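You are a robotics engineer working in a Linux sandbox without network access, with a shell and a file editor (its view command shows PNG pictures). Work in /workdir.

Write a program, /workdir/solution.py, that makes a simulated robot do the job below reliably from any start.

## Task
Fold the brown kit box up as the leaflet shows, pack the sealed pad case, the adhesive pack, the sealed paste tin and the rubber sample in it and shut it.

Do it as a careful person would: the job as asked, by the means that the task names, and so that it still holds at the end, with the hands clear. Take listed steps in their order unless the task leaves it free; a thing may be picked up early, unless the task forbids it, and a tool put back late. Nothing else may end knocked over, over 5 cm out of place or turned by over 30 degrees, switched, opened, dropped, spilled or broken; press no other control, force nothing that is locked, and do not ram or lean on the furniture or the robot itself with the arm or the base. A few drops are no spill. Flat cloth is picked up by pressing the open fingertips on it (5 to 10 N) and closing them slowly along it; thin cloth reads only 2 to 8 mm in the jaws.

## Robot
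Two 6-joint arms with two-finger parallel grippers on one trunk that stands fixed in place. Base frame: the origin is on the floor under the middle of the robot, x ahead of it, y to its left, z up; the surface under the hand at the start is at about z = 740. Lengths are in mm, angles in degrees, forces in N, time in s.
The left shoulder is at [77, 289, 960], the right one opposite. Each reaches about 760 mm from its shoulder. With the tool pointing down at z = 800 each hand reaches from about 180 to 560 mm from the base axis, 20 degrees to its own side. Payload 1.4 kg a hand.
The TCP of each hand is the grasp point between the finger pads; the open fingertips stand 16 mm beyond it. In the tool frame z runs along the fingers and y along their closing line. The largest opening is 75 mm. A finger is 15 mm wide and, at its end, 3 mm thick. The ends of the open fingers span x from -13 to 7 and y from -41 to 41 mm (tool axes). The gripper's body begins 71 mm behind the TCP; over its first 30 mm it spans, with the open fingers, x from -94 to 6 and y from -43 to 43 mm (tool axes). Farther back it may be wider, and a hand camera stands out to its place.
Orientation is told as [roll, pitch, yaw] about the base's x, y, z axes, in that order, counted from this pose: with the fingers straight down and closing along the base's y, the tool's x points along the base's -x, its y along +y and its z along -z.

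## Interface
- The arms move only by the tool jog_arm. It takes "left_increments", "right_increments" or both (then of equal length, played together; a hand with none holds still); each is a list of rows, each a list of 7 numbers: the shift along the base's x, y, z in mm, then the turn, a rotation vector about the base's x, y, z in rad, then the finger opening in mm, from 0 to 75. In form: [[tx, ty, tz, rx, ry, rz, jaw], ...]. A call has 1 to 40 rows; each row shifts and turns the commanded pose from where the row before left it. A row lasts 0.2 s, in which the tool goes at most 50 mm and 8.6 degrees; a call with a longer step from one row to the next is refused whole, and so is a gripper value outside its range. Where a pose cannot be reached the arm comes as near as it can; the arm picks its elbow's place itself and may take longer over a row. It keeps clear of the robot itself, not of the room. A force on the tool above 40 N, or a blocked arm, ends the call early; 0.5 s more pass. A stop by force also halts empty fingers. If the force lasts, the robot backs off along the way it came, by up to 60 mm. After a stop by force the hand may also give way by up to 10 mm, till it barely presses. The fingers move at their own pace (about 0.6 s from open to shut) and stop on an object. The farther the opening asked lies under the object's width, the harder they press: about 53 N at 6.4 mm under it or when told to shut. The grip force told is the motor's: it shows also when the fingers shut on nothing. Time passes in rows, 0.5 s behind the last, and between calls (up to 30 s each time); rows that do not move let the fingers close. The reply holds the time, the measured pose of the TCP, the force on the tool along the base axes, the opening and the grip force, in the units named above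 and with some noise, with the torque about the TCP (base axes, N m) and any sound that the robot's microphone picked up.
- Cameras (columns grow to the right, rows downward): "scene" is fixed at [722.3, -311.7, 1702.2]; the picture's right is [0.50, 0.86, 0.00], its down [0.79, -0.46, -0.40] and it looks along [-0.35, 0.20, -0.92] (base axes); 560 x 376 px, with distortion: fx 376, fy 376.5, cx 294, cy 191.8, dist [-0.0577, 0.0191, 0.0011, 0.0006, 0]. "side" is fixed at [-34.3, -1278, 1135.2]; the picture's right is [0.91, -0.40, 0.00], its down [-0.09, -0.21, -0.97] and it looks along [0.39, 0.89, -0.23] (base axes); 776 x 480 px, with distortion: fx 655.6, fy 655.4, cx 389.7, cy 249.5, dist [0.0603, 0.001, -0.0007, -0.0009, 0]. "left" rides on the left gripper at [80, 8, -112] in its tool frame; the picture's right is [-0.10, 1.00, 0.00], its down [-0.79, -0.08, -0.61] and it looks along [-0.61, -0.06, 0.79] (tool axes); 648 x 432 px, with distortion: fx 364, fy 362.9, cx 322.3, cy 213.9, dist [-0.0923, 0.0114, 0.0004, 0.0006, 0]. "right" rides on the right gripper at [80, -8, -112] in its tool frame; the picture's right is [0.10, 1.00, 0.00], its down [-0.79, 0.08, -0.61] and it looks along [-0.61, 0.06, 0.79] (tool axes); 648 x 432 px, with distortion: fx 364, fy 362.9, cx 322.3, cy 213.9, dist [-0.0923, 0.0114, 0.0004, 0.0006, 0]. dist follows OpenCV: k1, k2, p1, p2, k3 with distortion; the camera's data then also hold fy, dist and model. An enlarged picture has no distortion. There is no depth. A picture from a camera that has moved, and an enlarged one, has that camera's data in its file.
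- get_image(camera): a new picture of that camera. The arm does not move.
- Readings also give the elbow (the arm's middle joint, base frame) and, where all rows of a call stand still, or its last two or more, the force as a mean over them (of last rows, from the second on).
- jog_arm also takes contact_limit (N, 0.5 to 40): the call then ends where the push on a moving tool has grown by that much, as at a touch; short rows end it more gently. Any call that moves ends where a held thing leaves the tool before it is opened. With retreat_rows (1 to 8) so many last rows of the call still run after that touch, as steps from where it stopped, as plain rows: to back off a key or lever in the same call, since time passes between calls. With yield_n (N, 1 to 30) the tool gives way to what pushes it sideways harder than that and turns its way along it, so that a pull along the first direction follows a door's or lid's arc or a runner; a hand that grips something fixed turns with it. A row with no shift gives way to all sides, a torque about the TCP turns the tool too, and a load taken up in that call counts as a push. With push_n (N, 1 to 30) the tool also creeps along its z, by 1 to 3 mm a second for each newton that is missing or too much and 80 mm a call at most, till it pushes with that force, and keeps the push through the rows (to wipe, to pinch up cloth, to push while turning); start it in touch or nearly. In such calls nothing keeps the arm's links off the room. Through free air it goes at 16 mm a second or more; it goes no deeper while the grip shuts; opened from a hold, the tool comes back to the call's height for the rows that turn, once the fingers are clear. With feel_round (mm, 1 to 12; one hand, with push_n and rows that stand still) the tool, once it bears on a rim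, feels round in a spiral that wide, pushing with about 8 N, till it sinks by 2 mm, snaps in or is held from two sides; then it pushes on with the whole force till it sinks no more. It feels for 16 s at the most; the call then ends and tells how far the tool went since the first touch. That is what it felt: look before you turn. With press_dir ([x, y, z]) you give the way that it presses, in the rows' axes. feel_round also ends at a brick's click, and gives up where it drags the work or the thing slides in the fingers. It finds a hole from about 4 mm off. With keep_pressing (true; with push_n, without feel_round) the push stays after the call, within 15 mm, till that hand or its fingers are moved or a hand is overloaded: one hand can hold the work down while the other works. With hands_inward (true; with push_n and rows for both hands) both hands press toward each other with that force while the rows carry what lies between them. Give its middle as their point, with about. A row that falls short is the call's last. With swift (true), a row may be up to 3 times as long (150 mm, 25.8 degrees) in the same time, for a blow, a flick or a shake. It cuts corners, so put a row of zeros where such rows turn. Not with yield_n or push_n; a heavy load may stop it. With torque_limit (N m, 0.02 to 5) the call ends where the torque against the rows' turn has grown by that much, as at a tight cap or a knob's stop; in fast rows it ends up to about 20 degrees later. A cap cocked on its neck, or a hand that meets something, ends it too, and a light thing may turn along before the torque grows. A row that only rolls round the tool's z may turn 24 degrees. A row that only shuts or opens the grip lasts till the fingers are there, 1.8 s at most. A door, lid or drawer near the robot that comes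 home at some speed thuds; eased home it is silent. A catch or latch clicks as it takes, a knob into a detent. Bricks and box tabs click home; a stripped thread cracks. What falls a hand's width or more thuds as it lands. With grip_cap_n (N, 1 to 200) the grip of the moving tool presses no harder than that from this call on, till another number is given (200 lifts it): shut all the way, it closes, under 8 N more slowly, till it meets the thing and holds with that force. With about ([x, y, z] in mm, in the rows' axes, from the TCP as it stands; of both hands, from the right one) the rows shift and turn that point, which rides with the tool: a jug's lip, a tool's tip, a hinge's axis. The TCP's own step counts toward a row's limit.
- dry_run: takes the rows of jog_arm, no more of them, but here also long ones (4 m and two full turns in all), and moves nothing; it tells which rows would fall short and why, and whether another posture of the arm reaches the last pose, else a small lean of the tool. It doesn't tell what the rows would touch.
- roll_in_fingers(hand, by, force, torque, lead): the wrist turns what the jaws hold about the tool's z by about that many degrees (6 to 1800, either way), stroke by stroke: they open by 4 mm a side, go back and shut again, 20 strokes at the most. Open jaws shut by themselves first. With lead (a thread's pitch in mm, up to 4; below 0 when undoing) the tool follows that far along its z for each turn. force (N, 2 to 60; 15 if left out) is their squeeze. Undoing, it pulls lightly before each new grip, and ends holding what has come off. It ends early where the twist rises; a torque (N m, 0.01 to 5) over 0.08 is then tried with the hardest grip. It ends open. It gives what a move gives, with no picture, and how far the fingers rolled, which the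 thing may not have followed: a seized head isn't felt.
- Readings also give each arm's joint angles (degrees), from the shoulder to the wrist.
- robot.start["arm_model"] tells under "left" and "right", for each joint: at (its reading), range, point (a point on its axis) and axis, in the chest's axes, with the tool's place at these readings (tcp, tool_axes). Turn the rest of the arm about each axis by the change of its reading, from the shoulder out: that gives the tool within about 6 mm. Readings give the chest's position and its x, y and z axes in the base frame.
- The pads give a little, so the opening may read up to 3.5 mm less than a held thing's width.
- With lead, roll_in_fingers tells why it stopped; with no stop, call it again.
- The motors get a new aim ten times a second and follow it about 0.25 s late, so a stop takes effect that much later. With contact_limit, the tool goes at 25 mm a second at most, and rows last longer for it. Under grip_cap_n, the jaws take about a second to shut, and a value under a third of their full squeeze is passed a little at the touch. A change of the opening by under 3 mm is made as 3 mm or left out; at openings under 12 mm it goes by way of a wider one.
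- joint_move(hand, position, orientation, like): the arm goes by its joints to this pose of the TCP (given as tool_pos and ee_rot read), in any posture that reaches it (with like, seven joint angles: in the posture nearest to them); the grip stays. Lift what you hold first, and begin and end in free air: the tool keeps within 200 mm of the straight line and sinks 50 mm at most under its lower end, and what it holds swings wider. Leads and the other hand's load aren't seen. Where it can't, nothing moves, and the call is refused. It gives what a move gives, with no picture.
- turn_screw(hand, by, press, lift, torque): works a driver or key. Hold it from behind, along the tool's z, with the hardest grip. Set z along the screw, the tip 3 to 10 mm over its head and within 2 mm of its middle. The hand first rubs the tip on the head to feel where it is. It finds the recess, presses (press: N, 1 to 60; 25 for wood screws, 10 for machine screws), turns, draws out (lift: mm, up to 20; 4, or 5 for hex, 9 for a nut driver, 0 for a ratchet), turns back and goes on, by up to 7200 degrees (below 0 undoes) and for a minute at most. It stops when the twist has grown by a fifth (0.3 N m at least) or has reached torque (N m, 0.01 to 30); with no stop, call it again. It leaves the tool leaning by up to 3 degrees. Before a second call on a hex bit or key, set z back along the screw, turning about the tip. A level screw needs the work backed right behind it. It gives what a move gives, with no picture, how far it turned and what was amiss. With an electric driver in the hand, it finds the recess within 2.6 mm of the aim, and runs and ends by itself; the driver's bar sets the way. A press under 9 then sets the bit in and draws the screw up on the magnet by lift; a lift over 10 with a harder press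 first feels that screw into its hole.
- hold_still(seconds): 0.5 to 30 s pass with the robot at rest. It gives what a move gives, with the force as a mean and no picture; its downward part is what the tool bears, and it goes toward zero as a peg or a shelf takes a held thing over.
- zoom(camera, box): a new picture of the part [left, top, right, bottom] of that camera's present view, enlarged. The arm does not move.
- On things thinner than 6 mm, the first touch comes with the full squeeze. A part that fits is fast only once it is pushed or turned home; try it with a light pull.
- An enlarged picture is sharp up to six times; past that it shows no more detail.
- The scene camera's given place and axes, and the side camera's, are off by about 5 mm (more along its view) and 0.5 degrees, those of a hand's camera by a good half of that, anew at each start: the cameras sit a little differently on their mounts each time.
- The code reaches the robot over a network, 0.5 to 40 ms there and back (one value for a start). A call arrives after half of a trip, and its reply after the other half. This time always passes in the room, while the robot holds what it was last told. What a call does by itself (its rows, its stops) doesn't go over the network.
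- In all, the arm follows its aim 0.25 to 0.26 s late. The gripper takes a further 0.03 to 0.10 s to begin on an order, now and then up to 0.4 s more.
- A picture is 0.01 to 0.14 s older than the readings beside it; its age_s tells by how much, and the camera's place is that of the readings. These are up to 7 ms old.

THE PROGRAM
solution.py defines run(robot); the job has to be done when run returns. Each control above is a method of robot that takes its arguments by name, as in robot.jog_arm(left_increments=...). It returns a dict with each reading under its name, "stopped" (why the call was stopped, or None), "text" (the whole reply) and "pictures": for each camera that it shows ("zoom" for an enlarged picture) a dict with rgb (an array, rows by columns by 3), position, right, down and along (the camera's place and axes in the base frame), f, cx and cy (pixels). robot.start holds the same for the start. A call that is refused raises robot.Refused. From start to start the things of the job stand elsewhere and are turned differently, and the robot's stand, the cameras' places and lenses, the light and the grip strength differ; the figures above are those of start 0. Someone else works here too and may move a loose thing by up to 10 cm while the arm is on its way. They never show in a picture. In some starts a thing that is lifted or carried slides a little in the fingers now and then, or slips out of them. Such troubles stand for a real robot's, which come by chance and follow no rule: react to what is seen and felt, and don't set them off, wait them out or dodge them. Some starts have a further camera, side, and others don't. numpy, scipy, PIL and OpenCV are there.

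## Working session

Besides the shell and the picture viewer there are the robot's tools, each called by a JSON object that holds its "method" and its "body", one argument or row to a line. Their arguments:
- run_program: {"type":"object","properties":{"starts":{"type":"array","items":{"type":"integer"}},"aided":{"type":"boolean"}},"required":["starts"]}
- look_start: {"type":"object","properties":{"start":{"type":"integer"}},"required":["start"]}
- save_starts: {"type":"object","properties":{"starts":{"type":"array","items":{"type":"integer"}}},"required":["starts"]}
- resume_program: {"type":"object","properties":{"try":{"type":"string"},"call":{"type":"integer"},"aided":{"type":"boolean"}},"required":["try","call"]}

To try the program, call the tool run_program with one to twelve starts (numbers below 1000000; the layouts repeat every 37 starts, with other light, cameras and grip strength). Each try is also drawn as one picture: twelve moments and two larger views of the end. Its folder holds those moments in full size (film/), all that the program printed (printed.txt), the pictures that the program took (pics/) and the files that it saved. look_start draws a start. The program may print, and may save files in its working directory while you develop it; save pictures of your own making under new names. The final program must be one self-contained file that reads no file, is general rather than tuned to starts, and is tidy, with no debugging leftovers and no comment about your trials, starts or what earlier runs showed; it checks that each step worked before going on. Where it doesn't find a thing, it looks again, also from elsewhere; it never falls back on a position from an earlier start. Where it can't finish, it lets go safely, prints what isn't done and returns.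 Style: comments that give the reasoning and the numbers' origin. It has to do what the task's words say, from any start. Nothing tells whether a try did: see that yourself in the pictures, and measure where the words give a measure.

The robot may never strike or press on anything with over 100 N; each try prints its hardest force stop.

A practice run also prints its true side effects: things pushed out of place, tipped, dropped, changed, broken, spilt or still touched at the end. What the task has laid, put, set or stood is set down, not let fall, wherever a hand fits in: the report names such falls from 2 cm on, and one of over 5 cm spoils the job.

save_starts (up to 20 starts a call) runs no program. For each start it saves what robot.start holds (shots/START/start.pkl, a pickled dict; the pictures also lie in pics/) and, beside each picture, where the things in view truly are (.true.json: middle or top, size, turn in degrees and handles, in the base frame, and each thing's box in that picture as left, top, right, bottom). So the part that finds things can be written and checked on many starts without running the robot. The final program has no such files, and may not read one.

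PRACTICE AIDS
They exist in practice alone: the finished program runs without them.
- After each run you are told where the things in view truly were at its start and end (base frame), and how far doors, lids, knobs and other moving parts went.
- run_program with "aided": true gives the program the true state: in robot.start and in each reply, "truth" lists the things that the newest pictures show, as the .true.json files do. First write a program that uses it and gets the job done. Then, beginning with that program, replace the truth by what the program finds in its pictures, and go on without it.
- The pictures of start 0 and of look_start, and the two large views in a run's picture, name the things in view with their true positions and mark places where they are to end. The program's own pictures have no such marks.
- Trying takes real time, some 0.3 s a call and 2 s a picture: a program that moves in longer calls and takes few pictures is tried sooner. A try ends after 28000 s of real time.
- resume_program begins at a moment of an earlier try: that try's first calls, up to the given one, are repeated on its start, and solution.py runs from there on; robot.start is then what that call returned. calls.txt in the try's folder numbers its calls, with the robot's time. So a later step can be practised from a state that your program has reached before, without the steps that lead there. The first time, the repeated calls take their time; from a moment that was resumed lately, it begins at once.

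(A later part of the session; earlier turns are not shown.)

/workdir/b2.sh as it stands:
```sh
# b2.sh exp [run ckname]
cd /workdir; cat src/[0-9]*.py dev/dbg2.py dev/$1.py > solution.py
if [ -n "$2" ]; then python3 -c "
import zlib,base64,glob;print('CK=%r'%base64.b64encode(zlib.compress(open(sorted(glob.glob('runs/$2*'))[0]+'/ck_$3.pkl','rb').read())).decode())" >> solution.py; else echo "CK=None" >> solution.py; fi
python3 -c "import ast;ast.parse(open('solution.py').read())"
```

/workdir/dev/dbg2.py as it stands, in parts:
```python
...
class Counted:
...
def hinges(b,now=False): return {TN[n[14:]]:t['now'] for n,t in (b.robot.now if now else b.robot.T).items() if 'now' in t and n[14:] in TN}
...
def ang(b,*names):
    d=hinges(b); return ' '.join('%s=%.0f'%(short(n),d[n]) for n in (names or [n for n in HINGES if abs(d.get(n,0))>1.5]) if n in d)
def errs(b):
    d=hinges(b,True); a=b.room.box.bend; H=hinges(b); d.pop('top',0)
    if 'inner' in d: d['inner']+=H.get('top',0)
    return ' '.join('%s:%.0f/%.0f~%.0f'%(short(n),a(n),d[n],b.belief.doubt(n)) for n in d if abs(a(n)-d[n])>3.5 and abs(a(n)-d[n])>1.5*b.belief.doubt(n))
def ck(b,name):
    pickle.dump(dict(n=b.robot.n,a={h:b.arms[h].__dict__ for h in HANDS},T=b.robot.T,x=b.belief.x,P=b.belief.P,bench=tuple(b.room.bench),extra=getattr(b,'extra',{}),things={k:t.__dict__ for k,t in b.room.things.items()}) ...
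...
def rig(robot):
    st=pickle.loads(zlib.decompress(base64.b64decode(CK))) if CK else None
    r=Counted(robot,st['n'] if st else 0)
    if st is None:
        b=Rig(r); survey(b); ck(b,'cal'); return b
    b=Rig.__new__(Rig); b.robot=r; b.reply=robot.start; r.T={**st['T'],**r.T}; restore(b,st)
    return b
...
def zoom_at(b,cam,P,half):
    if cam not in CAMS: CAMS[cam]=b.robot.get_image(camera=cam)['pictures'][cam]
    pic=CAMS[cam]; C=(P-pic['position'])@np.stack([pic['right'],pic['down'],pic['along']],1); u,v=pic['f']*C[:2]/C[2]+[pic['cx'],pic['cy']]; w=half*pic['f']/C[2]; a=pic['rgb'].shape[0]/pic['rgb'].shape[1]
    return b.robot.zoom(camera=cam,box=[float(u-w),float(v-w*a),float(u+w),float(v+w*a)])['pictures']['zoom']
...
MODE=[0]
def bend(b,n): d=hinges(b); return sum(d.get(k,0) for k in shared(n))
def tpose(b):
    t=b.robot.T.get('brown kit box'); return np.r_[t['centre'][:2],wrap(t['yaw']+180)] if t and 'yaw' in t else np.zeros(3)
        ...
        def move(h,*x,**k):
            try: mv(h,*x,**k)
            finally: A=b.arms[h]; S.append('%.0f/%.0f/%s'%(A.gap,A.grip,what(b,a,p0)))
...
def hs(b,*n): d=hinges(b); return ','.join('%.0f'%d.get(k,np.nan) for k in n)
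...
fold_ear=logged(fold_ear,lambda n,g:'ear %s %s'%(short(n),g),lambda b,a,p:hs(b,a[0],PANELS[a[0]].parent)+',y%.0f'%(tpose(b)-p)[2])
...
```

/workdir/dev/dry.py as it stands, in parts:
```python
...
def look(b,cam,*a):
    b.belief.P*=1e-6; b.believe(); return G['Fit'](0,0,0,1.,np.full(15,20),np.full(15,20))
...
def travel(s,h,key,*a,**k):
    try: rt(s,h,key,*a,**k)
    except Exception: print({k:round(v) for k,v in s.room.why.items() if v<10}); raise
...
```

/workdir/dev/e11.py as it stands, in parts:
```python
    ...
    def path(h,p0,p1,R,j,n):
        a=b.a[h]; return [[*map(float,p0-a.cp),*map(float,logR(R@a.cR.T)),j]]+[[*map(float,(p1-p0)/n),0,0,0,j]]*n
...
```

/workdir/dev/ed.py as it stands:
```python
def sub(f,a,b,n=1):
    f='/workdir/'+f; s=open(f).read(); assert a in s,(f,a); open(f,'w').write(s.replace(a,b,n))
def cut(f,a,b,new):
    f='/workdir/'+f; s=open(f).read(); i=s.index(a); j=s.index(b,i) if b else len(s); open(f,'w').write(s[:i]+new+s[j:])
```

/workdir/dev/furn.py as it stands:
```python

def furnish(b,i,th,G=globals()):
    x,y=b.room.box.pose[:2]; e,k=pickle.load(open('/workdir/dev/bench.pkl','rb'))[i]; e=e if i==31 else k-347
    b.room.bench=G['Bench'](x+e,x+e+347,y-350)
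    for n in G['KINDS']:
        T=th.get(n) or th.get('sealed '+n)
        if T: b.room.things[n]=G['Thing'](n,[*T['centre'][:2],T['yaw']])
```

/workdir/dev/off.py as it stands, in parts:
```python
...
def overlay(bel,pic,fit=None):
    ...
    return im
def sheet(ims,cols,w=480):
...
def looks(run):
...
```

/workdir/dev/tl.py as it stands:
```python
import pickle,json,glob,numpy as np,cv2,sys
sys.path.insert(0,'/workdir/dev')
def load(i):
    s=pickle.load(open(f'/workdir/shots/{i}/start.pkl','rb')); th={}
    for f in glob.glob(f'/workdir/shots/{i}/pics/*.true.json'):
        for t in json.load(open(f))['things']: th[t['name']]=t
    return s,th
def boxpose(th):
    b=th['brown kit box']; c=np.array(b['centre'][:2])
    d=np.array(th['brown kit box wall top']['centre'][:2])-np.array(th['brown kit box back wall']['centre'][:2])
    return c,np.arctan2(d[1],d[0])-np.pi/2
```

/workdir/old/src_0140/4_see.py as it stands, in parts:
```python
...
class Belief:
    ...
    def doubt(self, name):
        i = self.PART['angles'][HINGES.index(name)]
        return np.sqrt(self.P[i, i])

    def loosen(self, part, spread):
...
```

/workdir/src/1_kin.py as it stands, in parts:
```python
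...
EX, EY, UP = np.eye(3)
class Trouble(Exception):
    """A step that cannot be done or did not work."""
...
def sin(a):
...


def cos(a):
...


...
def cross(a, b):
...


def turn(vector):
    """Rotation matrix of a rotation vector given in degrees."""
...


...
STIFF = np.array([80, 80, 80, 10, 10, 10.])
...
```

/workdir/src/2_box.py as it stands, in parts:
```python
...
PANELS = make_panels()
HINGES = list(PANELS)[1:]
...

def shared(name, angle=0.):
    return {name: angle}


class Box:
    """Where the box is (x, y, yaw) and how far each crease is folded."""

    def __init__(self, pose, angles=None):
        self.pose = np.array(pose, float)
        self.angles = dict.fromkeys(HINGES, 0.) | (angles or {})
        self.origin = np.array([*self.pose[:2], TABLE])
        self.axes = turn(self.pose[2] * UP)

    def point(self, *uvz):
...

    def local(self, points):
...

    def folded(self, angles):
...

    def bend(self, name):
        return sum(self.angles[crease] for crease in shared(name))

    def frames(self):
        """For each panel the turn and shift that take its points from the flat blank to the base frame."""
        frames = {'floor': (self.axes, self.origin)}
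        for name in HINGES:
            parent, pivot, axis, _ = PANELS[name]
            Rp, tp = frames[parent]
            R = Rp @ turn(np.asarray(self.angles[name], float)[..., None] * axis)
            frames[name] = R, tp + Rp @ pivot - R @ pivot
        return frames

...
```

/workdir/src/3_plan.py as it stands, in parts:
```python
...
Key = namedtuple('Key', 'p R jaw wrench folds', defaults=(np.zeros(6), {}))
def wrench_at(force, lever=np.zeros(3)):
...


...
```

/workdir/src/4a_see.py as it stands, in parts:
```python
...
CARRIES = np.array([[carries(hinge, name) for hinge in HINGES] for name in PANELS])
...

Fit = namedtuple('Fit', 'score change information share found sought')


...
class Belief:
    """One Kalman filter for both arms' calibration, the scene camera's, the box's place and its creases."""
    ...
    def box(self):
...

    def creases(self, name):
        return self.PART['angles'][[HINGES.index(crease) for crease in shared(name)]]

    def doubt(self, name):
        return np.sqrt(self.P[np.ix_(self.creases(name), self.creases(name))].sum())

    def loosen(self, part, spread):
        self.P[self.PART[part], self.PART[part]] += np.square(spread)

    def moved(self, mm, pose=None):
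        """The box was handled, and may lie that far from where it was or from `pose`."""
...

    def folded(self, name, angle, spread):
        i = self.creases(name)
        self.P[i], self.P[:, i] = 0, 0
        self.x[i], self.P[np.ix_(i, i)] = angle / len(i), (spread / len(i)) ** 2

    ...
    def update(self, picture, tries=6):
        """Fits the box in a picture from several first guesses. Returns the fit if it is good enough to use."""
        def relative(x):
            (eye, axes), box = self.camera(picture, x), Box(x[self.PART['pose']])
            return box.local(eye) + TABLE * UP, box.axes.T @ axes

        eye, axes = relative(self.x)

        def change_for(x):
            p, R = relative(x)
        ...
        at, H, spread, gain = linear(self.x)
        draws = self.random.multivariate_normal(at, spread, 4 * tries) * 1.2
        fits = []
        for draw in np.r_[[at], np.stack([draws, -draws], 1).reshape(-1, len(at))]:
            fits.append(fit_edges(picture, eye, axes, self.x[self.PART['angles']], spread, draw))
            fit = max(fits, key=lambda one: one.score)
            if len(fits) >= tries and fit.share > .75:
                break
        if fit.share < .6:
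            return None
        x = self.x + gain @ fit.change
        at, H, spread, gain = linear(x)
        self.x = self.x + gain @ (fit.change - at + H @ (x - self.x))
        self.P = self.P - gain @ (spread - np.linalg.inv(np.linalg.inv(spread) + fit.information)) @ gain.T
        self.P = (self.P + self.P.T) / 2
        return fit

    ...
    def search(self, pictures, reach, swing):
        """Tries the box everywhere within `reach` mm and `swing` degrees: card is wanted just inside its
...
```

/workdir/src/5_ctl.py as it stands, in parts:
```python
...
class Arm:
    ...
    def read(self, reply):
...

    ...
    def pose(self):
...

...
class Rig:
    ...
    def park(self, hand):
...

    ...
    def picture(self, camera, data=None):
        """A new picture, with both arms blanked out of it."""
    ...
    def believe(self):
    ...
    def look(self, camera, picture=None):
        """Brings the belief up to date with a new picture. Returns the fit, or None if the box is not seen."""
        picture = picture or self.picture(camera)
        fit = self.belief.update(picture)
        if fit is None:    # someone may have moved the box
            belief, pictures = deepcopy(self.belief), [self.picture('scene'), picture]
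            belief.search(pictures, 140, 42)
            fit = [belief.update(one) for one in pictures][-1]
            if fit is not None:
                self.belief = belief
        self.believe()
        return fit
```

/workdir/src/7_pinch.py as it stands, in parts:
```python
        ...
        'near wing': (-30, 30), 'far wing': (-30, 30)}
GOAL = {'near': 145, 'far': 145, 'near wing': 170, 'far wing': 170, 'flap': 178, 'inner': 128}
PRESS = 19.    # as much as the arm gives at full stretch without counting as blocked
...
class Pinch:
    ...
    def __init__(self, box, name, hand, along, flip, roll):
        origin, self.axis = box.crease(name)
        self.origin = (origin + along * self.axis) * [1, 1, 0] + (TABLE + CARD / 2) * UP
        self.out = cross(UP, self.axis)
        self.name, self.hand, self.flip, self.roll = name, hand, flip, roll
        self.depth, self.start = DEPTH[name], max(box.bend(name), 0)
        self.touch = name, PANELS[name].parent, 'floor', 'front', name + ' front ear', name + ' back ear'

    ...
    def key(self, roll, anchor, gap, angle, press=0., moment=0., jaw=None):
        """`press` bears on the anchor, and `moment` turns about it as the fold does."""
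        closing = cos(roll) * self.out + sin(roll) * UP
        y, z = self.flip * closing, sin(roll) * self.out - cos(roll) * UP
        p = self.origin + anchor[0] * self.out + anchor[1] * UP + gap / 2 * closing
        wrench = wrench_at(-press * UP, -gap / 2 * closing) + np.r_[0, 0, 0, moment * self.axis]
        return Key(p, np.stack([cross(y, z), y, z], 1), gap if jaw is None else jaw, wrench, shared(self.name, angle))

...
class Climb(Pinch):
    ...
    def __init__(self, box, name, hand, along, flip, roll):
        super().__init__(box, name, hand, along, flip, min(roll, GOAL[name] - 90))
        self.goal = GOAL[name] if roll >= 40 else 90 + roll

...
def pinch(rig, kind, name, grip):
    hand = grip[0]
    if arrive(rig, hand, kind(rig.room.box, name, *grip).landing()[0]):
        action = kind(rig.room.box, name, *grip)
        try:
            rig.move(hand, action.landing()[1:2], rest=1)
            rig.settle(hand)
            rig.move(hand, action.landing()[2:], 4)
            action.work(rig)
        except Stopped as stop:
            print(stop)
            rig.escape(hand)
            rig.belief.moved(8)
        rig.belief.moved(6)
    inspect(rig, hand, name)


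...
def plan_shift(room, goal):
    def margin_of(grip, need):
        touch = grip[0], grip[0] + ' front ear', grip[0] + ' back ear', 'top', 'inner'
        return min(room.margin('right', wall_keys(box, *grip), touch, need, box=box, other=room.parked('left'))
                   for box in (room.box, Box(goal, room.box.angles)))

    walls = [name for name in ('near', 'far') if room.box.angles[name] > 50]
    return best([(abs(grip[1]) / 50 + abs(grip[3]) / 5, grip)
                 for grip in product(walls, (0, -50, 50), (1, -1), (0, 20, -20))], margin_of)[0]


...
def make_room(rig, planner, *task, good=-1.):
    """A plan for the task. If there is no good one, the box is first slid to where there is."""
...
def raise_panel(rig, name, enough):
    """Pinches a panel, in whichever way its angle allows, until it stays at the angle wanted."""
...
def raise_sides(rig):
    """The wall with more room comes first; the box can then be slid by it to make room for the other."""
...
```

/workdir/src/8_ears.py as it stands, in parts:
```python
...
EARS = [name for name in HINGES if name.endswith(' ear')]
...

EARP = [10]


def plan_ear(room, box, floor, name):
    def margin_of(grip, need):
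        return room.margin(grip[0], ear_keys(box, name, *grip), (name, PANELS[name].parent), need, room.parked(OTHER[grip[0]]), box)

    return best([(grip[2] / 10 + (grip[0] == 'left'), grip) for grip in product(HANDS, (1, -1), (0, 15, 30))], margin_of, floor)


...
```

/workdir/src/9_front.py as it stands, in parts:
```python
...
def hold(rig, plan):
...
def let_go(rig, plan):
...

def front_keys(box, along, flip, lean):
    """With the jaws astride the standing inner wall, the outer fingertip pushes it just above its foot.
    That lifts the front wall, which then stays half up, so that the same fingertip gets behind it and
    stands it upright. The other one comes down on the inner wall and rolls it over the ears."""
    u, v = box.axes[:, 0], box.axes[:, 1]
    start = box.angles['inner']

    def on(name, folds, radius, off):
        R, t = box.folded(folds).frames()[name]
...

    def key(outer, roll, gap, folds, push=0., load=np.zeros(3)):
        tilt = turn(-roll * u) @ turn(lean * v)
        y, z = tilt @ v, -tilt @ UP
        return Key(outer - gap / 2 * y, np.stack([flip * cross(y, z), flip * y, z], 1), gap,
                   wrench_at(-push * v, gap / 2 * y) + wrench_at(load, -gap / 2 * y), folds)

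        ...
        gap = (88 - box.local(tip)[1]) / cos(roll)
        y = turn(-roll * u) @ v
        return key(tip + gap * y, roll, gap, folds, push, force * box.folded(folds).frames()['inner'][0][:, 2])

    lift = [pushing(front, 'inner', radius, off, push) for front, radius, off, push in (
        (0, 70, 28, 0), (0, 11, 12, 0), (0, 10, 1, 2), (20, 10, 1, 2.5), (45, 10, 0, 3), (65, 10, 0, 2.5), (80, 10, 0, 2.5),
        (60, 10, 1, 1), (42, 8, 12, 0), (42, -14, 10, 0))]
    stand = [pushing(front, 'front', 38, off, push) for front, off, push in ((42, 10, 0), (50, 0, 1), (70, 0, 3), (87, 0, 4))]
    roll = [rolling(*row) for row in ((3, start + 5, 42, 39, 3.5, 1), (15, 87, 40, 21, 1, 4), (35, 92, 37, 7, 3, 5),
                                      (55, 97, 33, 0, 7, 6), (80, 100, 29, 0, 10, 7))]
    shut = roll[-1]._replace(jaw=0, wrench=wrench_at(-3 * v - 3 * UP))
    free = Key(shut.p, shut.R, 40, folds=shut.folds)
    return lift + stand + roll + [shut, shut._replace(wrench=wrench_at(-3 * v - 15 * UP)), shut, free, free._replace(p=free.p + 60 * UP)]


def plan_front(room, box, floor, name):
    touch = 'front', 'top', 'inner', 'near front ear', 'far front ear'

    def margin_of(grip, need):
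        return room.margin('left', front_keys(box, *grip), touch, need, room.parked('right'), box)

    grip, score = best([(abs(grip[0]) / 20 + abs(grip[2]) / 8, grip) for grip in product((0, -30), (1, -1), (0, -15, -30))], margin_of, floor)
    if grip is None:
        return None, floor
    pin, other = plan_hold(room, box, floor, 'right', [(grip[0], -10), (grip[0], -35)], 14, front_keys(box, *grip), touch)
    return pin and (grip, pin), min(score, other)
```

{"method": "resume_program", "body": {
  "try": "054_start33",
  "call": 245,
  "aided": true
}}

```text
start 33: the program ran to its end; ended at 532 s after 51 calls; force stops 0; side effects: none; picture: runs/055_start33/film.png
truly, at the start (base frame, mm): brown kit box middle [395.0, -208.0, 741.0], turned 160.0 degrees; sealed pad case middle [507.0, 35.0, 749.0], turned 76.0 degrees; brown kit box inside top [395.0, -210.0, 743.0], turned 160.0 degrees; adhesive pack middle [636.0, 83.0, 750.0], turned -141.0 degrees; sealed paste tin middle [348.0, 70.0, 749.0], turned -6.0 degrees; rubber sample middle [280.0, 130.0, 749.0], turned 110.0 degrees; brown kit box right side middle [284.0, -168.0, 741.0], turned to -0.0 degrees (shut 90.0, open 0.0); brown kit box front wall middle [434.0, -102.0, 741.0], turned to -0.0 degrees (shut 90.0, open 0.0); brown kit box right front ear middle [323.0, -62.0, 741.0], turned to -0.0 degrees (shut 90.0, open 0.0); brown kit box wall top middle [445.0, -74.0, 741.0], turned to -0.0 degrees (shut 90.0, open 0.0); brown kit box back wall middle [357.0, -315.0, 741.0], turned to -0.0 degrees (shut 90.0, open 0.0); brown kit box inner wall middle [455.0, -46.0, 741.0], turned to -0.0 degrees (shut 90.0, open 0.0); brown kit box right back ear middle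 [246.0, -273.0, 741.0], turned to 0.0 degrees (shut 90.0, open 0.0); brown kit box left side middle [506.0, -249.0, 741.0], turned to 0.0 degrees (shut 90.0, open 0.0); brown kit box left front ear middle [545.0, -143.0, 741.0], turned to -0.0 degrees (shut 90.0, open 0.0); brown kit box left back ear middle [468.0, -354.0, 741.0], turned to 0.0 degrees (shut 90.0, open 0.0)
truly, at the end (base frame, mm): brown kit box middle [400.0, -191.0, 741.0], turned 168.0 degrees; sealed pad case middle [507.0, 35.0, 749.0], turned 76.0 degrees; brown kit box inside top [400.0, -192.0, 743.0], turned 168.0 degrees; adhesive pack middle [636.0, 83.0, 750.0], turned -141.0 degrees; sealed paste tin middle [348.0, 70.0, 749.0], turned -6.0 degrees; rubber sample middle [280.0, 130.0, 749.0], turned 110.0 degrees; brown kit box right back ear middle [314.0, -265.0, 772.0], turned to 73.7 degrees (shut 90.0, open 0.0); brown kit box right side middle [306.0, -170.0, 768.0], turned to 80.6 degrees (shut 90.0, open 0.0); brown kit box left back ear middle [446.0, -291.0, 772.0], turned to 79.6 degrees (shut 90.0, open 0.0); brown kit box back wall middle [376.0, -301.0, 742.0], turned to 0.1 degrees (shut 90.0, open 0.0); brown kit box left side middle [493.0, -211.0, 768.0], turned to 82.4 degrees (shut 90.0, open 0.0); brown kit box right front ear middle [353.0, -84.0, 772.0], turned to 67.5 degrees (shut 90.0, open 0.0); brown kit box left front ear middle [484.0, -117.0, 772.0], turned to 77.1 degrees (shut 90.0, open 0.0); brown kit box front wall middle [424.0, -80.0, 742.0], turned to 0.1 degrees (shut 90.0, open 0.0); brown kit box lid middle [352.0, -407.0, 742.0], turned to -0.1 degrees (shut 90.0, open 0.0); brown kit box wall top middle [431.0, -51.0, 742.0], turned to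 -1.1 degrees (shut 90.0, open 0.0)
truly, parts that move: brown kit box right side turns from 90 (shut) to 0 (open) degrees: -0 at the start, -0 to 138.1 on the way, 80.6 at the end; brown kit box front wall turns from 90 (shut) to 0 (open) degrees: -0 at the start, -0.2 to 11.5 on the way, 0.1 at the end; brown kit box right front ear turns from 90 (shut) to 0 (open) degrees: -0 at the start, -5 to 149 on the way, 67.5 at the end; brown kit box wall top turns from 90 (shut) to 0 (open) degrees: -0 at the start, -1.2 to 9.6 on the way, -1.1 at the end; brown kit box back wall turns from 90 (shut) to 0 (open) degrees: -0 at the start, -0.3 to 0.5 on the way, 0.1 at the end; brown kit box inner wall turns from 90 (shut) to 0 (open) degrees: -0 at the start, -0.1 to 119.5 on the way, 57.5 at the end; brown kit box right back ear turns from 90 (shut) to 0 (open) degrees: 0 at the start, -5.1 to 144 on the way, 73.7 at the end; brown kit box left side turns from 90 (shut) to 0 (open) degrees: 0 at the start, 0 to 138.8 on the way, 82.4 at the end
ear nfe ('right', -1, 0) | 50/0/-1,81,y0 2/50/-1,89,y-1 2/50/148,89,y-1 2/50/79,89,y-3 40/0/78,82,y-2 40/0/78,82,y-2 => 78,82,y-2 d -2 -1 -2 t475
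CK ears 258
(-30, 1, -15) ('right', -30, -35, 0, 20, 50, 14)
1 1,1,69,82,82,78,77 B [-31. 164.   6.] err [-0.  1. -0.] g75/0 [0. 0. 0.]
2 1,1,69,82,82,78,77 B [-30. 152.  11.] err [0. 1. 0.] g75/0 [0. 0. 0.]
3 12,2,72,82,82,78,77 B [-30. 149.  23.] err [ 1.  4. -9.] g75/0 [0. 0. 0.]
4 7,6,109,82,82,78,77 B [-28. 123.  53.] err [ 2. -2. -0.] g75/0 [0. 0. 0.]
5 -0,0,69,82,82,78,77 B [-31.  95.  67.] err [-2. -9.  5.] g75/0 [0. 0. 0.]
6 -0,0,69,82,82,78,77 B [-31.  75.  74.] err [ -2. -12.  10.] g75/0 [0. 0. 0.]
7 -0,0,69,82,82,78,77 B [-28. 106.  63.] err [ 1. -5.  1.] g75/0 [0. 0. 0.]
8 -0,0,69,82,82,78,77 B [-31. 142.  51.] err [-1.  1. -3.] g75/0 [0. 0. 0.]
9 0,-0,62,82,82,78,77 B [-29. 146.  34.] err [ 1. -0.  2.] g75/0 [0. 0. 0.]
10 0,-1,58,82,82,78,77 B [-31. 123.  19.] err [-0.  0.  0.] g75/0 [0. 0. 0.]
11 0,-1,58,82,82,78,77 B [-32. 109.  28.] err [-2. -3. -2.] g75/0 [0. 0. 0.]
12 0,-1,58,81,82,79,77 B [-30.  88.  41.] err [ -1. -12.   6.] g75/0 [0. 0. 0.]
13 0,-1,58,80,82,80,77 B [-32.  72.  50.] err [ -4. -17.  12.] g75/0 [0. 0. 0.]
14 0,-1,58,80,82,80,77 B [-34.  73.  47.] err [ -5. -15.   6.] g52/0 [0. 0. 0.]
15 0,-1,58,84,82,58,77 B [-36.  99.  27.] err [ -6.  10. -14.] g46/0 [0. 0. 0.]
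16 0,-1,58,82,82,60,77 B [-39.  98.  21.] err [ -9.  10. -16.] g34/0 [0. 0. 0.]
17 0,-1,58,82,82,68,77 B [-35.  81.  22.] err [-5. -7. -9.] g22/0 [0. 0. 0.]
18 0,-1,58,82,82,68,77 B [-29.  68.  27.] err [  1. -20.   0.] g9/0 [0. 0. 0.]
19 0,-1,58,82,82,68,77 B [-32.  65.  23.] err [ -2. -19.  -4.] g0/41 [0. 0. 0.]
20 0,-1,58,82,82,68,77 B [-43.  75.   2.] err [-13.  -9. -25.] g0/41 [0. 0. 0.]
21 0,-1,58,82,82,68,77 B [-39.  72.   8.] err [ -9. -12. -19.] g0/40 [0. 0. 0.]
22 0,-1,58,81,82,59,77 B [-33. 103.  16.] err [ -3.  -1. -10.] g40/0 [0. 0. 0.]
23 0,-1,58,81,82,68,77 B [-34. 103.  82.] err [-4. -0. -5.] g40/0 [0. 0. 0.]
inner=58 near=81 nfe=68 nbe=74 far=82 ffe=77 fbe=80
CK front 295
```

```bash
cd /workdir
python3 - <<'E'
import sys; sys.path.insert(0,'dev')
from ed import *
cut('src/9_front.py','    def key(outer','    roll = [','''    def key(outer, roll, gap, folds, push, load=np.zeros(3)):
        tilt = turn(-roll * u) @ turn(lean * v)
        y, z = tilt @ v, -tilt @ UP
        return Key(outer - gap / 2 * y, np.stack([flip * cross(y, z), flip * y, z], 1), gap,
                   wrench_at(push, gap / 2 * y) + wrench_at(load, -gap / 2 * y), folds)

    def pushing(front, name, radius, off, around, along_it=0.):
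        folds = {'front': front, 'top': 0, 'inner': start + 2 * along_it}
        outward = cos(front + 8) * v + sin(front + 8) * UP
        return key(on(name, folds, radius, off), 42, 75, folds, around * cross(u, outward) - along_it * outward)

    def rolling(top, inner, radius, roll, push, force):
        folds = {'front': 88, 'top': top, 'inner': inner}
        tip = on('inner', folds, radius, 0)
        gap = (88 - box.local(tip)[1]) / cos(roll)
        y = turn(-roll * u) @ v
        return key(tip + gap * y, roll, gap, folds, -push * v, force * box.folded(folds).frames()['inner'][0][:, 2])

    lift = [pushing(front, 'inner', *rest) for front, *rest in (
        (0, 70, 28, 0), (0, 11, 12, 0), (0, 10, 0, 1, 5), (20, 10, 0, 2.5, 6), (45, 10, 0, 2.5, 5), (65, 10, 0, 2.5, 4), (80, 10, 0, 2.5, 3),
        (60, 10, 1, 1, 2), (42, 8, 12, 0), (42, -14, 10, 0))]
    stand = [pushing(front, 'front', 42, off, push) for front, off, push in ((42, 10, 0), (50, 0, 1), (70, 0, 3), (87, 0, 4))]
''')
E
sh b2.sh y5 055 ears; python3 dev/dry.py 33 | cut -c1-200 | tail -3
```

```text
22 1,1,69,82,82,78,77 B [-31. 103.  26.] err [-1. -1. -1.] g40/0 [0. 0. 0.]
23 1,1,69,82,82,78,77 B [-31. 102.  86.] err [-1. -1. -1.] g40/0 [0. 0. 0.]
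inner=69 near=82 nfe=78 nbe=74 far=82 ffe=77 fbe=80
```

{"method": "resume_program", "body": {
  "try": "055_start33",
  "call": 258,
  "aided": true
}}

```text
start 33: the program ran to its end; ended at 533 s after 38 calls; force stops 0; side effects: none; picture: runs/056_start33/film.png
truly, at the start (base frame, mm): brown kit box middle [395.0, -208.0, 741.0], turned 160.0 degrees; sealed pad case middle [507.0, 35.0, 749.0], turned 76.0 degrees; brown kit box inside top [395.0, -210.0, 743.0], turned 160.0 degrees; adhesive pack middle [636.0, 83.0, 750.0], turned -141.0 degrees; sealed paste tin middle [348.0, 70.0, 749.0], turned -6.0 degrees; rubber sample middle [280.0, 130.0, 749.0], turned 110.0 degrees; brown kit box right side middle [284.0, -168.0, 741.0], turned to -0.0 degrees (shut 90.0, open 0.0); brown kit box front wall middle [434.0, -102.0, 741.0], turned to -0.0 degrees (shut 90.0, open 0.0); brown kit box right front ear middle [323.0, -62.0, 741.0], turned to -0.0 degrees (shut 90.0, open 0.0); brown kit box wall top middle [445.0, -74.0, 741.0], turned to -0.0 degrees (shut 90.0, open 0.0); brown kit box back wall middle [357.0, -315.0, 741.0], turned to -0.0 degrees (shut 90.0, open 0.0); brown kit box inner wall middle [455.0, -46.0, 741.0], turned to -0.0 degrees (shut 90.0, open 0.0); brown kit box right back ear middle [246.0, -273.0, 741.0], turned to 0.0 degrees (shut 90.0, open 0.0); brown kit box left side middle [506.0, -249.0, 741.0], turned to 0.0 degrees (shut 90.0, open 0.0); brown kit box left front ear middle [545.0, -143.0, 741.0], turned to -0.0 degrees (shut 90.0, open 0.0); brown kit box left back ear middle [468.0, -354.0, 741.0], turned to 0.0 degrees (shut 90.0, open 0.0)
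truly, at the end (base frame, mm): brown kit box middle [400.0, -191.0, 741.0], turned 168.0 degrees; sealed pad case middle [507.0, 35.0, 749.0], turned 76.0 degrees; brown kit box inside top [400.0, -192.0, 743.0], turned 168.0 degrees; adhesive pack middle [636.0, 83.0, 750.0], turned -141.0 degrees; sealed paste tin middle [348.0, 70.0, 749.0], turned -6.0 degrees; rubber sample middle [280.0, 130.0, 749.0], turned 110.0 degrees; brown kit box right back ear middle [314.0, -265.0, 772.0], turned to 73.7 degrees (shut 90.0, open 0.0); brown kit box right side middle [306.0, -170.0, 768.0], turned to 80.4 degrees (shut 90.0, open 0.0); brown kit box left back ear middle [446.0, -291.0, 772.0], turned to 79.6 degrees (shut 90.0, open 0.0); brown kit box back wall middle [376.0, -301.0, 742.0], turned to 0.1 degrees (shut 90.0, open 0.0); brown kit box left side middle [493.0, -211.0, 768.0], turned to 82.4 degrees (shut 90.0, open 0.0); brown kit box right front ear middle [353.0, -84.0, 772.0], turned to 67.5 degrees (shut 90.0, open 0.0); brown kit box left front ear middle [484.0, -117.0, 772.0], turned to 77.1 degrees (shut 90.0, open 0.0); brown kit box front wall middle [424.0, -80.0, 742.0], turned to 0.1 degrees (shut 90.0, open 0.0); brown kit box lid middle [352.0, -407.0, 742.0], turned to -0.1 degrees (shut 90.0, open 0.0); brown kit box wall top middle [431.0, -51.0, 742.0], turned to -1.0 degrees (shut 90.0, open 0.0)
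truly, parts that move: brown kit box right side turns from 90 (shut) to 0 (open) degrees: -0 at the start, -0 to 89.1 on the way, 80.4 at the end; brown kit box front wall turns from 90 (shut) to 0 (open) degrees: -0 at the start, -0 to 10.4 on the way, 0.1 at the end; brown kit box right front ear turns from 90 (shut) to 0 (open) degrees: -0 at the start, -1 to 149 on the way, 67.5 at the end; brown kit box wall top turns from 90 (shut) to 0 (open) degrees: -0 at the start, -1 to 7.6 on the way, -1 at the end; brown kit box back wall turns from 90 (shut) to 0 (open) degrees: -0 at the start, -0.3 to 0.1 on the way, 0.1 at the end; brown kit box inner wall turns from 90 (shut) to 0 (open) degrees: -0 at the start, -0 to 117.9 on the way, 57.3 at the end; brown kit box right back ear turns from 90 (shut) to 0 (open) degrees: 0 at the start, 0 to 73.7 on the way, 73.7 at the end; brown kit box left side turns from 90 (shut) to 0 (open) degrees: 0 at the start, 0 to 82.6 on the way, 82.4 at the end
(-30, 1, -15) ('right', -30, -35, 0, 20, 50, 14)
1 1,1,69,82,82,78,77 B [-31. 164.   6.] err [-1.  1. -1.] g75/0 [0. 0. 0.]
2 1,2,80,82,82,78,77 B [-30. 149.  11.] err [ 0. -1.  1.] g75/0 [0. 0. 0.]
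3 8,7,109,82,82,78,77 B [-29. 132.  36.] err [  0. -10.   4.] g75/0 [0. 0. 0.]
4 6,7,117,82,82,78,77 B [-34. 115.  49.] err [-4. -8. -3.] g75/0 [0. 0. 0.]
5 10,8,118,82,82,78,77 B [-40. 110.  50.] err [ -9.   5. -14.] g75/0 [0. 0. 0.]
6 -0,0,70,81,82,82,77 B [-42.  86.  56.] err [-11.  -3. -11.] g75/0 [0. 0. 0.]
7 -0,0,70,82,82,71,77 B [-35. 108.  55.] err [-5. -4. -7.] g75/0 [0. 0. 0.]
8 -0,0,70,82,82,71,77 B [-31. 142.  50.] err [-1.  1. -4.] g75/0 [0. 0. 0.]
9 0,-0,61,82,82,71,77 B [-29. 147.  34.] err [ 1. -0.  1.] g75/0 [0. 0. 0.]
10 0,-1,57,82,82,71,77 B [-30. 125.  21.] err [-0.  0. -0.] g75/0 [0. 0. 0.]
11 0,-1,57,82,82,71,77 B [-28. 110.  34.] err [ 1. -4.  2.] g75/0 [0. 0. 0.]
12 0,-1,57,82,82,71,77 B [-28.  87.  49.] err [  1. -14.  10.] g75/0 [0. 0. 0.]
13 0,-1,57,82,82,71,77 B [-31.  72.  54.] err [ -2. -17.  12.] g75/0 [0. 0. 0.]
14 0,-1,57,82,82,71,77 B [-34.  73.  47.] err [ -5. -14.   7.] g52/0 [0. 0. 0.]
15 0,-1,57,84,82,56,77 B [-36.  99.  26.] err [ -6.  10. -14.] g46/0 [0. 0. 0.]
16 0,-1,57,81,82,59,77 B [-39.  98.  21.] err [ -9.  10. -15.] g34/0 [0. 0. 0.]
17 0,-1,57,81,82,68,77 B [-34.  80.  23.] err [-4. -8. -8.] g22/0 [0. 0. 0.]
18 0,-1,57,81,82,68,77 B [-28.  67.  29.] err [  2. -21.   2.] g10/0 [0. 0. 0.]
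19 0,-1,57,81,82,68,77 B [-29.  63.  27.] err [  1. -21.   0.] g0/41 [0. 0. 0.]
20 0,-1,57,81,82,68,77 B [-43.  75.   2.] err [-13.  -9. -25.] g0/41 [0. 0. 0.]
21 0,-1,57,81,82,68,77 B [-39.  73.   7.] err [ -9. -11. -20.] g0/41 [0. 0. 0.]
22 0,-1,57,81,82,59,77 B [-33. 103.  16.] err [ -3.  -0. -10.] g40/0 [0. 0. 0.]
23 0,-1,57,80,82,67,77 B [-33. 103.  81.] err [-3. -1. -5.] g40/0 [0. 0. 0.]
inner=57 near=80 nfe=68 nbe=74 far=82 ffe=77 fbe=80
CK front 295
```

```bash
cd /workdir
grep 'look' runs/054_start33/printed.txt | head -20; cat > /tmp/r.py <<'E'
exec(open('/workdir/dev/off.py').read())
L=looks('054'); ims=[]
for name,make,truth,x1 in L[:7]:
    p,b=make(); a0=b.box().angles['near']; d0=b.doubt('near'); f=b.update(p); i=list(PANELS).index('near')
    print(name,'prior %.0f~%.0f'%(a0,d0),'->','%.0f~%.1f'%(b.box().angles['near'],b.doubt('near')),truth.get('near'),f and (round(f.share,2),round(f.score),f.found.astype(int),f.sought.astype(int)))
    ims.append(overlay(b,p))
sheet(ims[1:],3,520)
E
python3 /tmp/r.py
```

```text
   look 147 right 0.87 near:98/80~1
   look 150 right 0.89 near:98/80~1
   look 153 right FAILED near:98/80~1
   look 155 right 0.93 near:98/80~1
   look 157 right 0.93 near:97/80~1
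   look 169 right 0.91 near:97/80~1
   look 171 right 0.65 near:97/80~1
   look 173 right 0.87 near:97/80~1
   look 185 right 0.97 near:97/80~1
   look 187 right 0.91 near:97/80~1
   look 190 right 0.72 near:97/80~1
   look 206 right 0.91 near:97/80~1
   look 209 right FAILED near:97/80~1
   look 211 right 0.85 near:97/80~1
   look 214 right 0.62 near:97/80~1
   look 223 right 0.80 near:90/82~1
   look 225 right 0.89 near:89/82~1
   look 234 right 0.88 near:89/82~1
   look 236 right 0.74 near:88/82~1
   look 245 right 0.74 near:88/81~1
140_right prior 74~1 -> 74~0.7 74.8 (np.float64(0.99), 57, array([19, 10,  1, 15,  0,  0,  0, 25, 23,  0,  0, 51, 21,  0,  0]), array([19, 10,  1, 15,  0,  0,  0, 25, 23,  0,  0, 54, 22,  0,  0]))
157_right prior 74~1 -> 74~0.6 74.2 (np.float64(1.0), 57, array([37,  4,  0, 11,  7,  0,  0, 32,  2, 21,  3, 33, 23,  0,  0]), array([37,  4,  0, 11,  8,  0,  0, 32,  4, 23,  3, 33, 23,  0,  0]))
160_right prior 74~1 -> 74~0.5 74.2 (np.float64(0.87), 52, array([24,  9,  0,  4,  0,  0,  0, 60,  9,  9,  0, 33, 22,  0,  0]), array([24, 10,  1, 10,  0,  0,  0, 61,  9, 12,  0, 33, 23,  0,  0]))
179_right prior 78~10 -> 98~1.0 79.7 (np.float64(0.87), 50, array([28,  8,  1, 17,  0,  0,  0, 58, 28,  0,  0,  0,  0,  0,  0]), array([28,  9,  1, 28,  0,  0,  0, 58, 31,  0,  0,  0,  0,  0,  0]))
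181_right prior 98~1 -> 98~1.0 79.7 None
184_right prior 98~1 -> 98~1.0 79.7 None
187_right prior 98~1 -> 98~1.0 79.7 (np.float64(0.93), 47, array([28, 11,  1, 43,  0,  0,  0,  8,  6,  0,  0, 31,  8,  0,  0]), array([28, 12,  1, 43,  0,  0,  0, 21, 24,  0,  0, 31,  8,  0,  0]))
```

View /tmp/m.png

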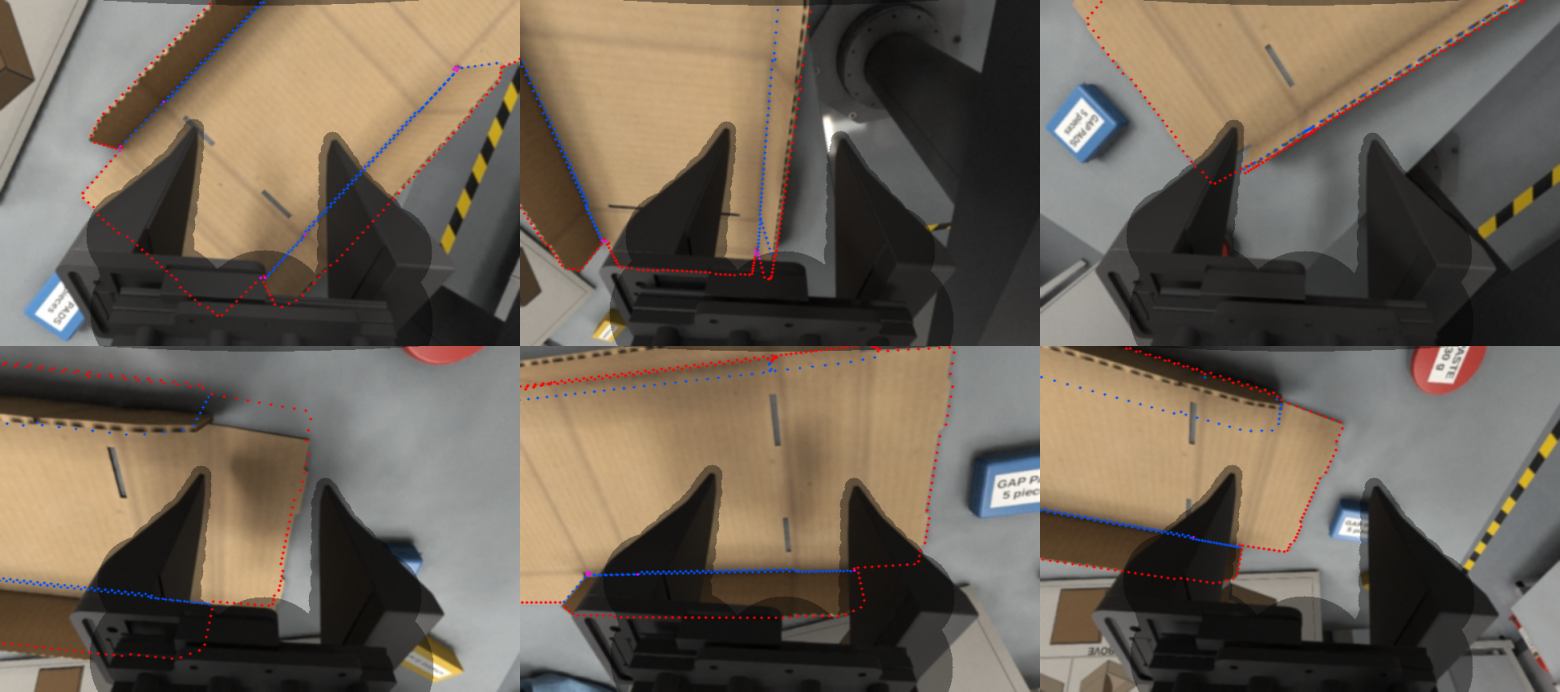

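```bash
cd /workdir; python3 - <<'E'
import sys; sys.path.insert(0,'dev')
from ed import *
# drop the 'shared' stub
cut('src/2_box.py','def shared(','class Box','')
cut('src/2_box.py','    def bend(self','    def frames','')
cut('src/4a_see.py','    def creases(self','    def loosen','''    def doubt(self, name):
        return np.sqrt(np.diag(self.P)[self.PART['angles']][HINGES.index(name)])

''')
sub('src/4a_see.py','''        i = self.creases(name)
        self.P[i], self.P[:, i] = 0, 0
        self.x[i], self.P[np.ix_(i, i)] = angle / len(i), (spread / len(i)) ** 2''','''        i = self.PART['angles'][HINGES.index(name)]
        self.P[i], self.P[:, i] = 0, 0
        self.x[i], self.P[i, i] = angle, spread ** 2''')
sub('src/4a_see.py','''Returns the fit if it is good enough to use."""''','''A poor fit changes nothing."""''')
sub('src/4a_see.py','''        if fit.share < .6:
            return None''','''        if fit.share < GOOD_FIT:
            return fit''')
sub('src/4a_see.py',"Fit = namedtuple('Fit', 'score change information share found sought')","Fit = namedtuple('Fit', 'score change information share found sought')\nGOOD_FIT = .6    # the share of the outline that has to be found")
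cut('src/5_ctl.py','''        picture = picture or self.picture(camera)
        fit = self.belief.update''','        self.believe()\n        return fit','''        picture = picture or self.picture(camera)
        belief, second = deepcopy(self.belief), deepcopy(self.belief)
        fit = belief.update(picture)
        astray = (fit.sought >= 8) & (fit.found < .55 * fit.sought)
        if astray.any() or fit.share < .7:    # an earlier fit may have been wrong, or a crease has crept
            second.moved(12)
            second.loosen('angles', 12. * CARRIES[astray].any(0) * (second.x[Belief.PART['angles']] > 3))
            again = second.update(picture, 12)
            if again.share >= GOOD_FIT and again.score > fit.score + 3:
                belief, fit = second, again
        if fit.share < GOOD_FIT:    # someone may have moved the box
            pictures = [self.picture('scene'), picture]
            belief.search(pictures, 140, 42)
            fit = [belief.update(one) for one in pictures][-1]
        if fit.share < GOOD_FIT:
            return None
        self.belief = belief
''')
for f in ('src/7_pinch.py',):
    s=open(f).read().replace('box.bend(name)','box.angles[name]').replace('shared(self.name, angle)','{self.name: angle}'); open(f,'w').write(s)
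sub('src/7_pinch.py',"GOAL = {'near': 145, 'far': 145, 'near wing': 170, 'far wing': 170, 'flap': 178, 'inner': 128}","GOAL = {'near': 140, 'far': 140, 'near wing': 170, 'far wing': 170, 'flap': 178}")
sub('src/7_pinch.py',"self.goal = GOAL[name] if roll >= 40 else 90 + roll","self.goal = GOAL[name] if roll >= 40 and PANELS[name].parent == 'lid' else 90 + self.roll")
sub('src/7_pinch.py',"        rig.belief.moved(6)\n    inspect","        rig.belief.moved(9)\n    inspect")
sub('src/8_ears.py',"EARP[0]","10"); cut('src/8_ears.py','EARP = [10]','def plan_ear','')
open('src/8_ears.py','a').write('''

def fold_ears(rig):
    """The ear with most room goes first, so that the box is slid as seldom as can be."""
    room = rig.room
    for _ in range(10):
        left = [name for name in EARS if room.box.angles[name] < 66]
        if not left:
            return
        name = max(left, key=lambda name: plan_ear(room, room.box, -99, name)[1])
        fold_ear(rig, name, make_room(rig, plan_ear, name))
    raise Trouble('the ears do not stay folded in')
''')
cut('src/9_front.py','def front_keys','def plan_front','''def front_keys(box, along, flip, lean, tilt):
    """The inner fingertip goes under the lifted edge of the inner wall and carries it round. The front wall
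    has the longer lever and rises first. Then the other finger comes behind it, and the two roll the inner
    wall over the ears and squeeze it home."""
    u, v = box.axes[:, 0], box.axes[:, 1]
    start = box.angles['inner']

    def key(front, top, inner, radius, roll, gap, force, inward=0., off=0.):
        folds = {'front': front, 'top': top, 'inner': inner}
        R, t = box.folded(folds).frames()['inner']
        tip = t + R @ [along, PANELS['inner'].pivot[1] + radius, -off]
        turned = turn(-roll * u) @ turn(lean * v)
        y, z = turned @ v, -turned @ UP
        gap = (88 - box.local(tip)[1]) / cos(roll) if gap is None else gap
        return Key(tip + gap / 2 * y, np.stack([flip * cross(y, z), flip * y, z], 1), gap,
                   wrench_at(force * R[:, 2], -gap / 2 * y) + wrench_at(-inward * v, gap / 2 * y), folds)

    def level(ahead, height, push=0.):
        first = key(0, 0, start, 0, tilt, 0, 0)
        return first._replace(p=box.point(along, 146.3 + 50.4 * cos(start) + ahead, height), wrench=wrench_at(-push * v))

    under = -50.4 * sin(start) * sin(tilt) / cos(tilt)
    keys = [level(45, 65), level(8, 20), level(under + 8, 3), level(under - 6, 4, 2.5)]
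    #                               front top inner radius roll gap force inward off
    keys += [key(*row) for row in ((8, 3, start + 16, 37, tilt, 0, 3, 1.5, 5), (30, 3, start + 16, 37, tilt, 12, 2.5, 1, 2),
                                   (55, 3, start + 16, 37, tilt, 45, 2, 0, 2), (85, 3, start + 18, 37, tilt, 60, 2, 0, 1),
                                   (88, 6, 60, 37, min(tilt, 35), 56, 4.5), (88, 7, 86, 37, 28, None, 5),
                                   (88, 10, 115, 37, 8, None, 5, 3), (88, 20, 135, 34, 0, None, 6, 7), (88, 70, 110, 29, 0, None, 7, 10))]
    shut = keys[-1]._replace(jaw=0, wrench=wrench_at(-3 * v - 3 * UP))
    free = Key(shut.p, shut.R, 40, folds=shut.folds)
    return keys + [shut, shut._replace(wrench=wrench_at(-3 * v - 15 * UP)), shut, free, free._replace(p=free.p + 60 * UP)]


''')
sub('src/9_front.py',"[(abs(grip[0]) / 20 + abs(grip[2]) / 8, grip) for grip in product((0, -30), (1, -1), (0, -15, -30))]","[(abs(grip[0]) / 20 + abs(grip[2]) / 8 + (42 - grip[3]) / 6, grip)\n                        for grip in product((0, -30), (1, -1), (0, -15, -30), (42, 30))]")
s=open('dev/dbg2.py').read()
s=s.replace("a=b.room.box.bend; H=hinges(b); d.pop('top',0)\n    if 'inner' in d: d['inner']+=H.get('top',0)","a=b.room.box.angles.get").replace("def bend(b,n): d=hinges(b); return sum(d.get(k,0) for k in shared(n))\n","")
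open('dev/dbg2.py','w').write(s)
E
cat > dev/y6.py <<'E'
def run(robot):
    b=rig(robot)
    if 'ears' not in b.extra:
        b.look('scene'); raise_panel(b,'inner',13); raise_sides(b)
        for n in ('far','near'): raise_panel(b,n,77)
        ck(b,'walls'); fold_ears(b); print(ang(b)); b.extra['ears']=1; ck(b,'ears')
    grip,pin=make_room(b,plan_front,'front'); print(grip,pin)
    b.park('right'); b.travel('left',front_keys(b.room.box,*grip)[0],1); b.look('left'); hold(b,pin)
    keys=front_keys(b.room.box,*grip); A=b.arms['left']; p0=tpose(b)
    for i,k in enumerate(keys[1:]):
        try: b.move('left',[k],6,rest=1 if i<12 else 3)
        except Stopped as e: print(e); break
        p,R=A.pose(); print(i+1,hs(b,'front','top','inner','near','far','near front ear','far front ear'),'A',b.room.box.local(p-R[:,1]*grip[1]*A.gap/2).round(),'err',(b.room.box.axes.T@(p-k.p)).round(),'g%.0f/%.0f'%(A.gap,A.grip),(tpose(b)-p0).any()*(tpose(b)-p0))
        if i in(6,8,10,12,13): zoom_at(b,'scene',b.room.box.point(0,90,30),150)
    let_go(b,pin); b.park('left'); print(ang(b)); ck(b,'front'); zoom_at(b,'scene',b.room.box.point(0,50,30),150)
E
grep -n "shared\|\.bend(" src/*.py dev/dbg2.py; sh b2.sh y6 049_start33 cal; python3 dev/dry.py 33 | cut -c1-150 | tail -32
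```

```text
Lift inner ('right', 0, 1, 40) | 64/0/0,0,0 64/0/0,0,0 2/0/0,0,0 1/0/0,0,0 1/0/0,0,0 75/0/0,0,0 => 0,0,15 d 0 0 0 t19
Lift far ('right', 0, -1, 40) | 67/0/0 67/0/0 2/0/0 1/0/0 1/0/0 75/0/0 => 15 d 0 0 0 t42
Climb far ('right', 0, -1, 55) | 69/0/15 69/0/15 2/0/15 2/0/15 2/0/15 2/0/15 2/0/15 60/0/15 60/0/15 => 75 d 0 0 0 t72
Lift near ('right', 0, 1, 40) | 67/0/0 67/0/0 2/0/0 1/0/0 1/0/0 75/0/0 => 15 d 0 0 0 t93
Climb near ('right', 0, 1, 40) | 69/0/15 69/0/15 2/0/15 2/0/15 2/0/15 2/0/15 2/0/15 60/0/15 60/0/15 => 70 d 0 0 0 t120
Climb far ('right', 0, -1, 55) | 60/0/75 60/0/75 2/0/75 2/0/75 2/0/75 2/0/75 2/0/75 60/0/75 60/0/75 => 75 d 0 0 0 t147
Climb far ('right', 0, -1, 55) | 60/0/75 60/0/75 2/0/75 2/0/75 2/0/75 2/0/75 2/0/75 60/0/75 60/0/75 => 75 d 0 0 0 t174
Climb far ('right', 0, -1, 55) | 60/0/75 60/0/75 2/0/75 2/0/75 2/0/75 2/0/75 2/0/75 60/0/75 60/0/75 => 75 d 0 0 0 t200
Climb far ('right', 0, -1, 55) | 60/0/75 60/0/75 2/0/75 2/0/75 2/0/75 2/0/75 2/0/75 60/0/75 60/0/75 => 75 d 0 0 0 t228
Climb far ('right', 0, -1, 55) | 60/0/75 60/0/75 2/0/75 2/0/75 2/0/75 2/0/75 2/0/75 60/0/75 60/0/75 => 75 d 0 0 0 t255
Climb far ('right', 0, -1, 55) | 60/0/75 60/0/75 2/0/75 2/0/75 2/0/75 2/0/75 2/0/75 60/0/75 60/0/75 => 75 d 0 0 0 t281
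Climb far ('right', 0, -1, 55) | 60/0/75 60/0/75 2/0/75 2/0/75 2/0/75 2/0/75 2/0/75 60/0/75 60/0/75 => 75 d 0 0 0 t309
Climb far ('right', 0, -1, 55) | 60/0/75 60/0/75 2/0/75 2/0/75 2/0/75 2/0/75 2/0/75 60/0/75 60/0/75 => 75 d 0 0 0 t337
Climb far ('right', 0, -1, 55) | 60/0/75 60/0/75 2/0/75 2/0/75 2/0/75 2/0/75 2/0/75 60/0/75 60/0/75 => 75 d 0 0 0 t364
Climb far ('right', 0, -1, 55) | 60/0/75 60/0/75 2/0/75 2/0/75 2/0/75 2/0/75 2/0/75 60/0/75 60/0/75 => 75 d 0 0 0 t392
Climb far ('right', 0, -1, 55) | 60/0/75 60/0/75 2/0/75 2/0/75 2/0/75 2/0/75 2/0/75 60/0/75 60/0/75 => 75 d 0 0 0 t420
Climb far ('right', 0, -1, 55) | 60/0/75 60/0/75 2/0/75 2/0/75 2/0/75 2/0/75 2/0/75 60/0/75 60/0/75 => 75 d 0 0 0 t449
Climb far ('right', 0, -1, 55) | 60/0/75 60/0/75 2/0/75 2/0/75 2/0/75 2/0/75 2/0/75 60/0/75 60/0/75 => 75 d 0 0 0 t476
Climb far ('right', 0, -1, 55) | 60/0/75 60/0/75 2/0/75 2/0/75 2/0/75 2/0/75 2/0/75 60/0/75 60/0/75 => 75 d 0 0 0 t502Traceback (most recent call last):
  File "/workdir/dev/dry.py", line 36, in <module>
    f=Fake(); G['run'](f)
              ~~~~~~~~^^^
  File "/workdir/solution.py", line 1634, in run
    for n in ('far','near'): raise_panel(b,n,77)
                             ~~~~~~~~~~~^^^^^^^^
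  File "/workdir/solution.py", line 1379, in raise_panel
    raise Trouble(f'the {name} panel does not stay up')
<run_path>.Trouble: the far panel does not stay up
```

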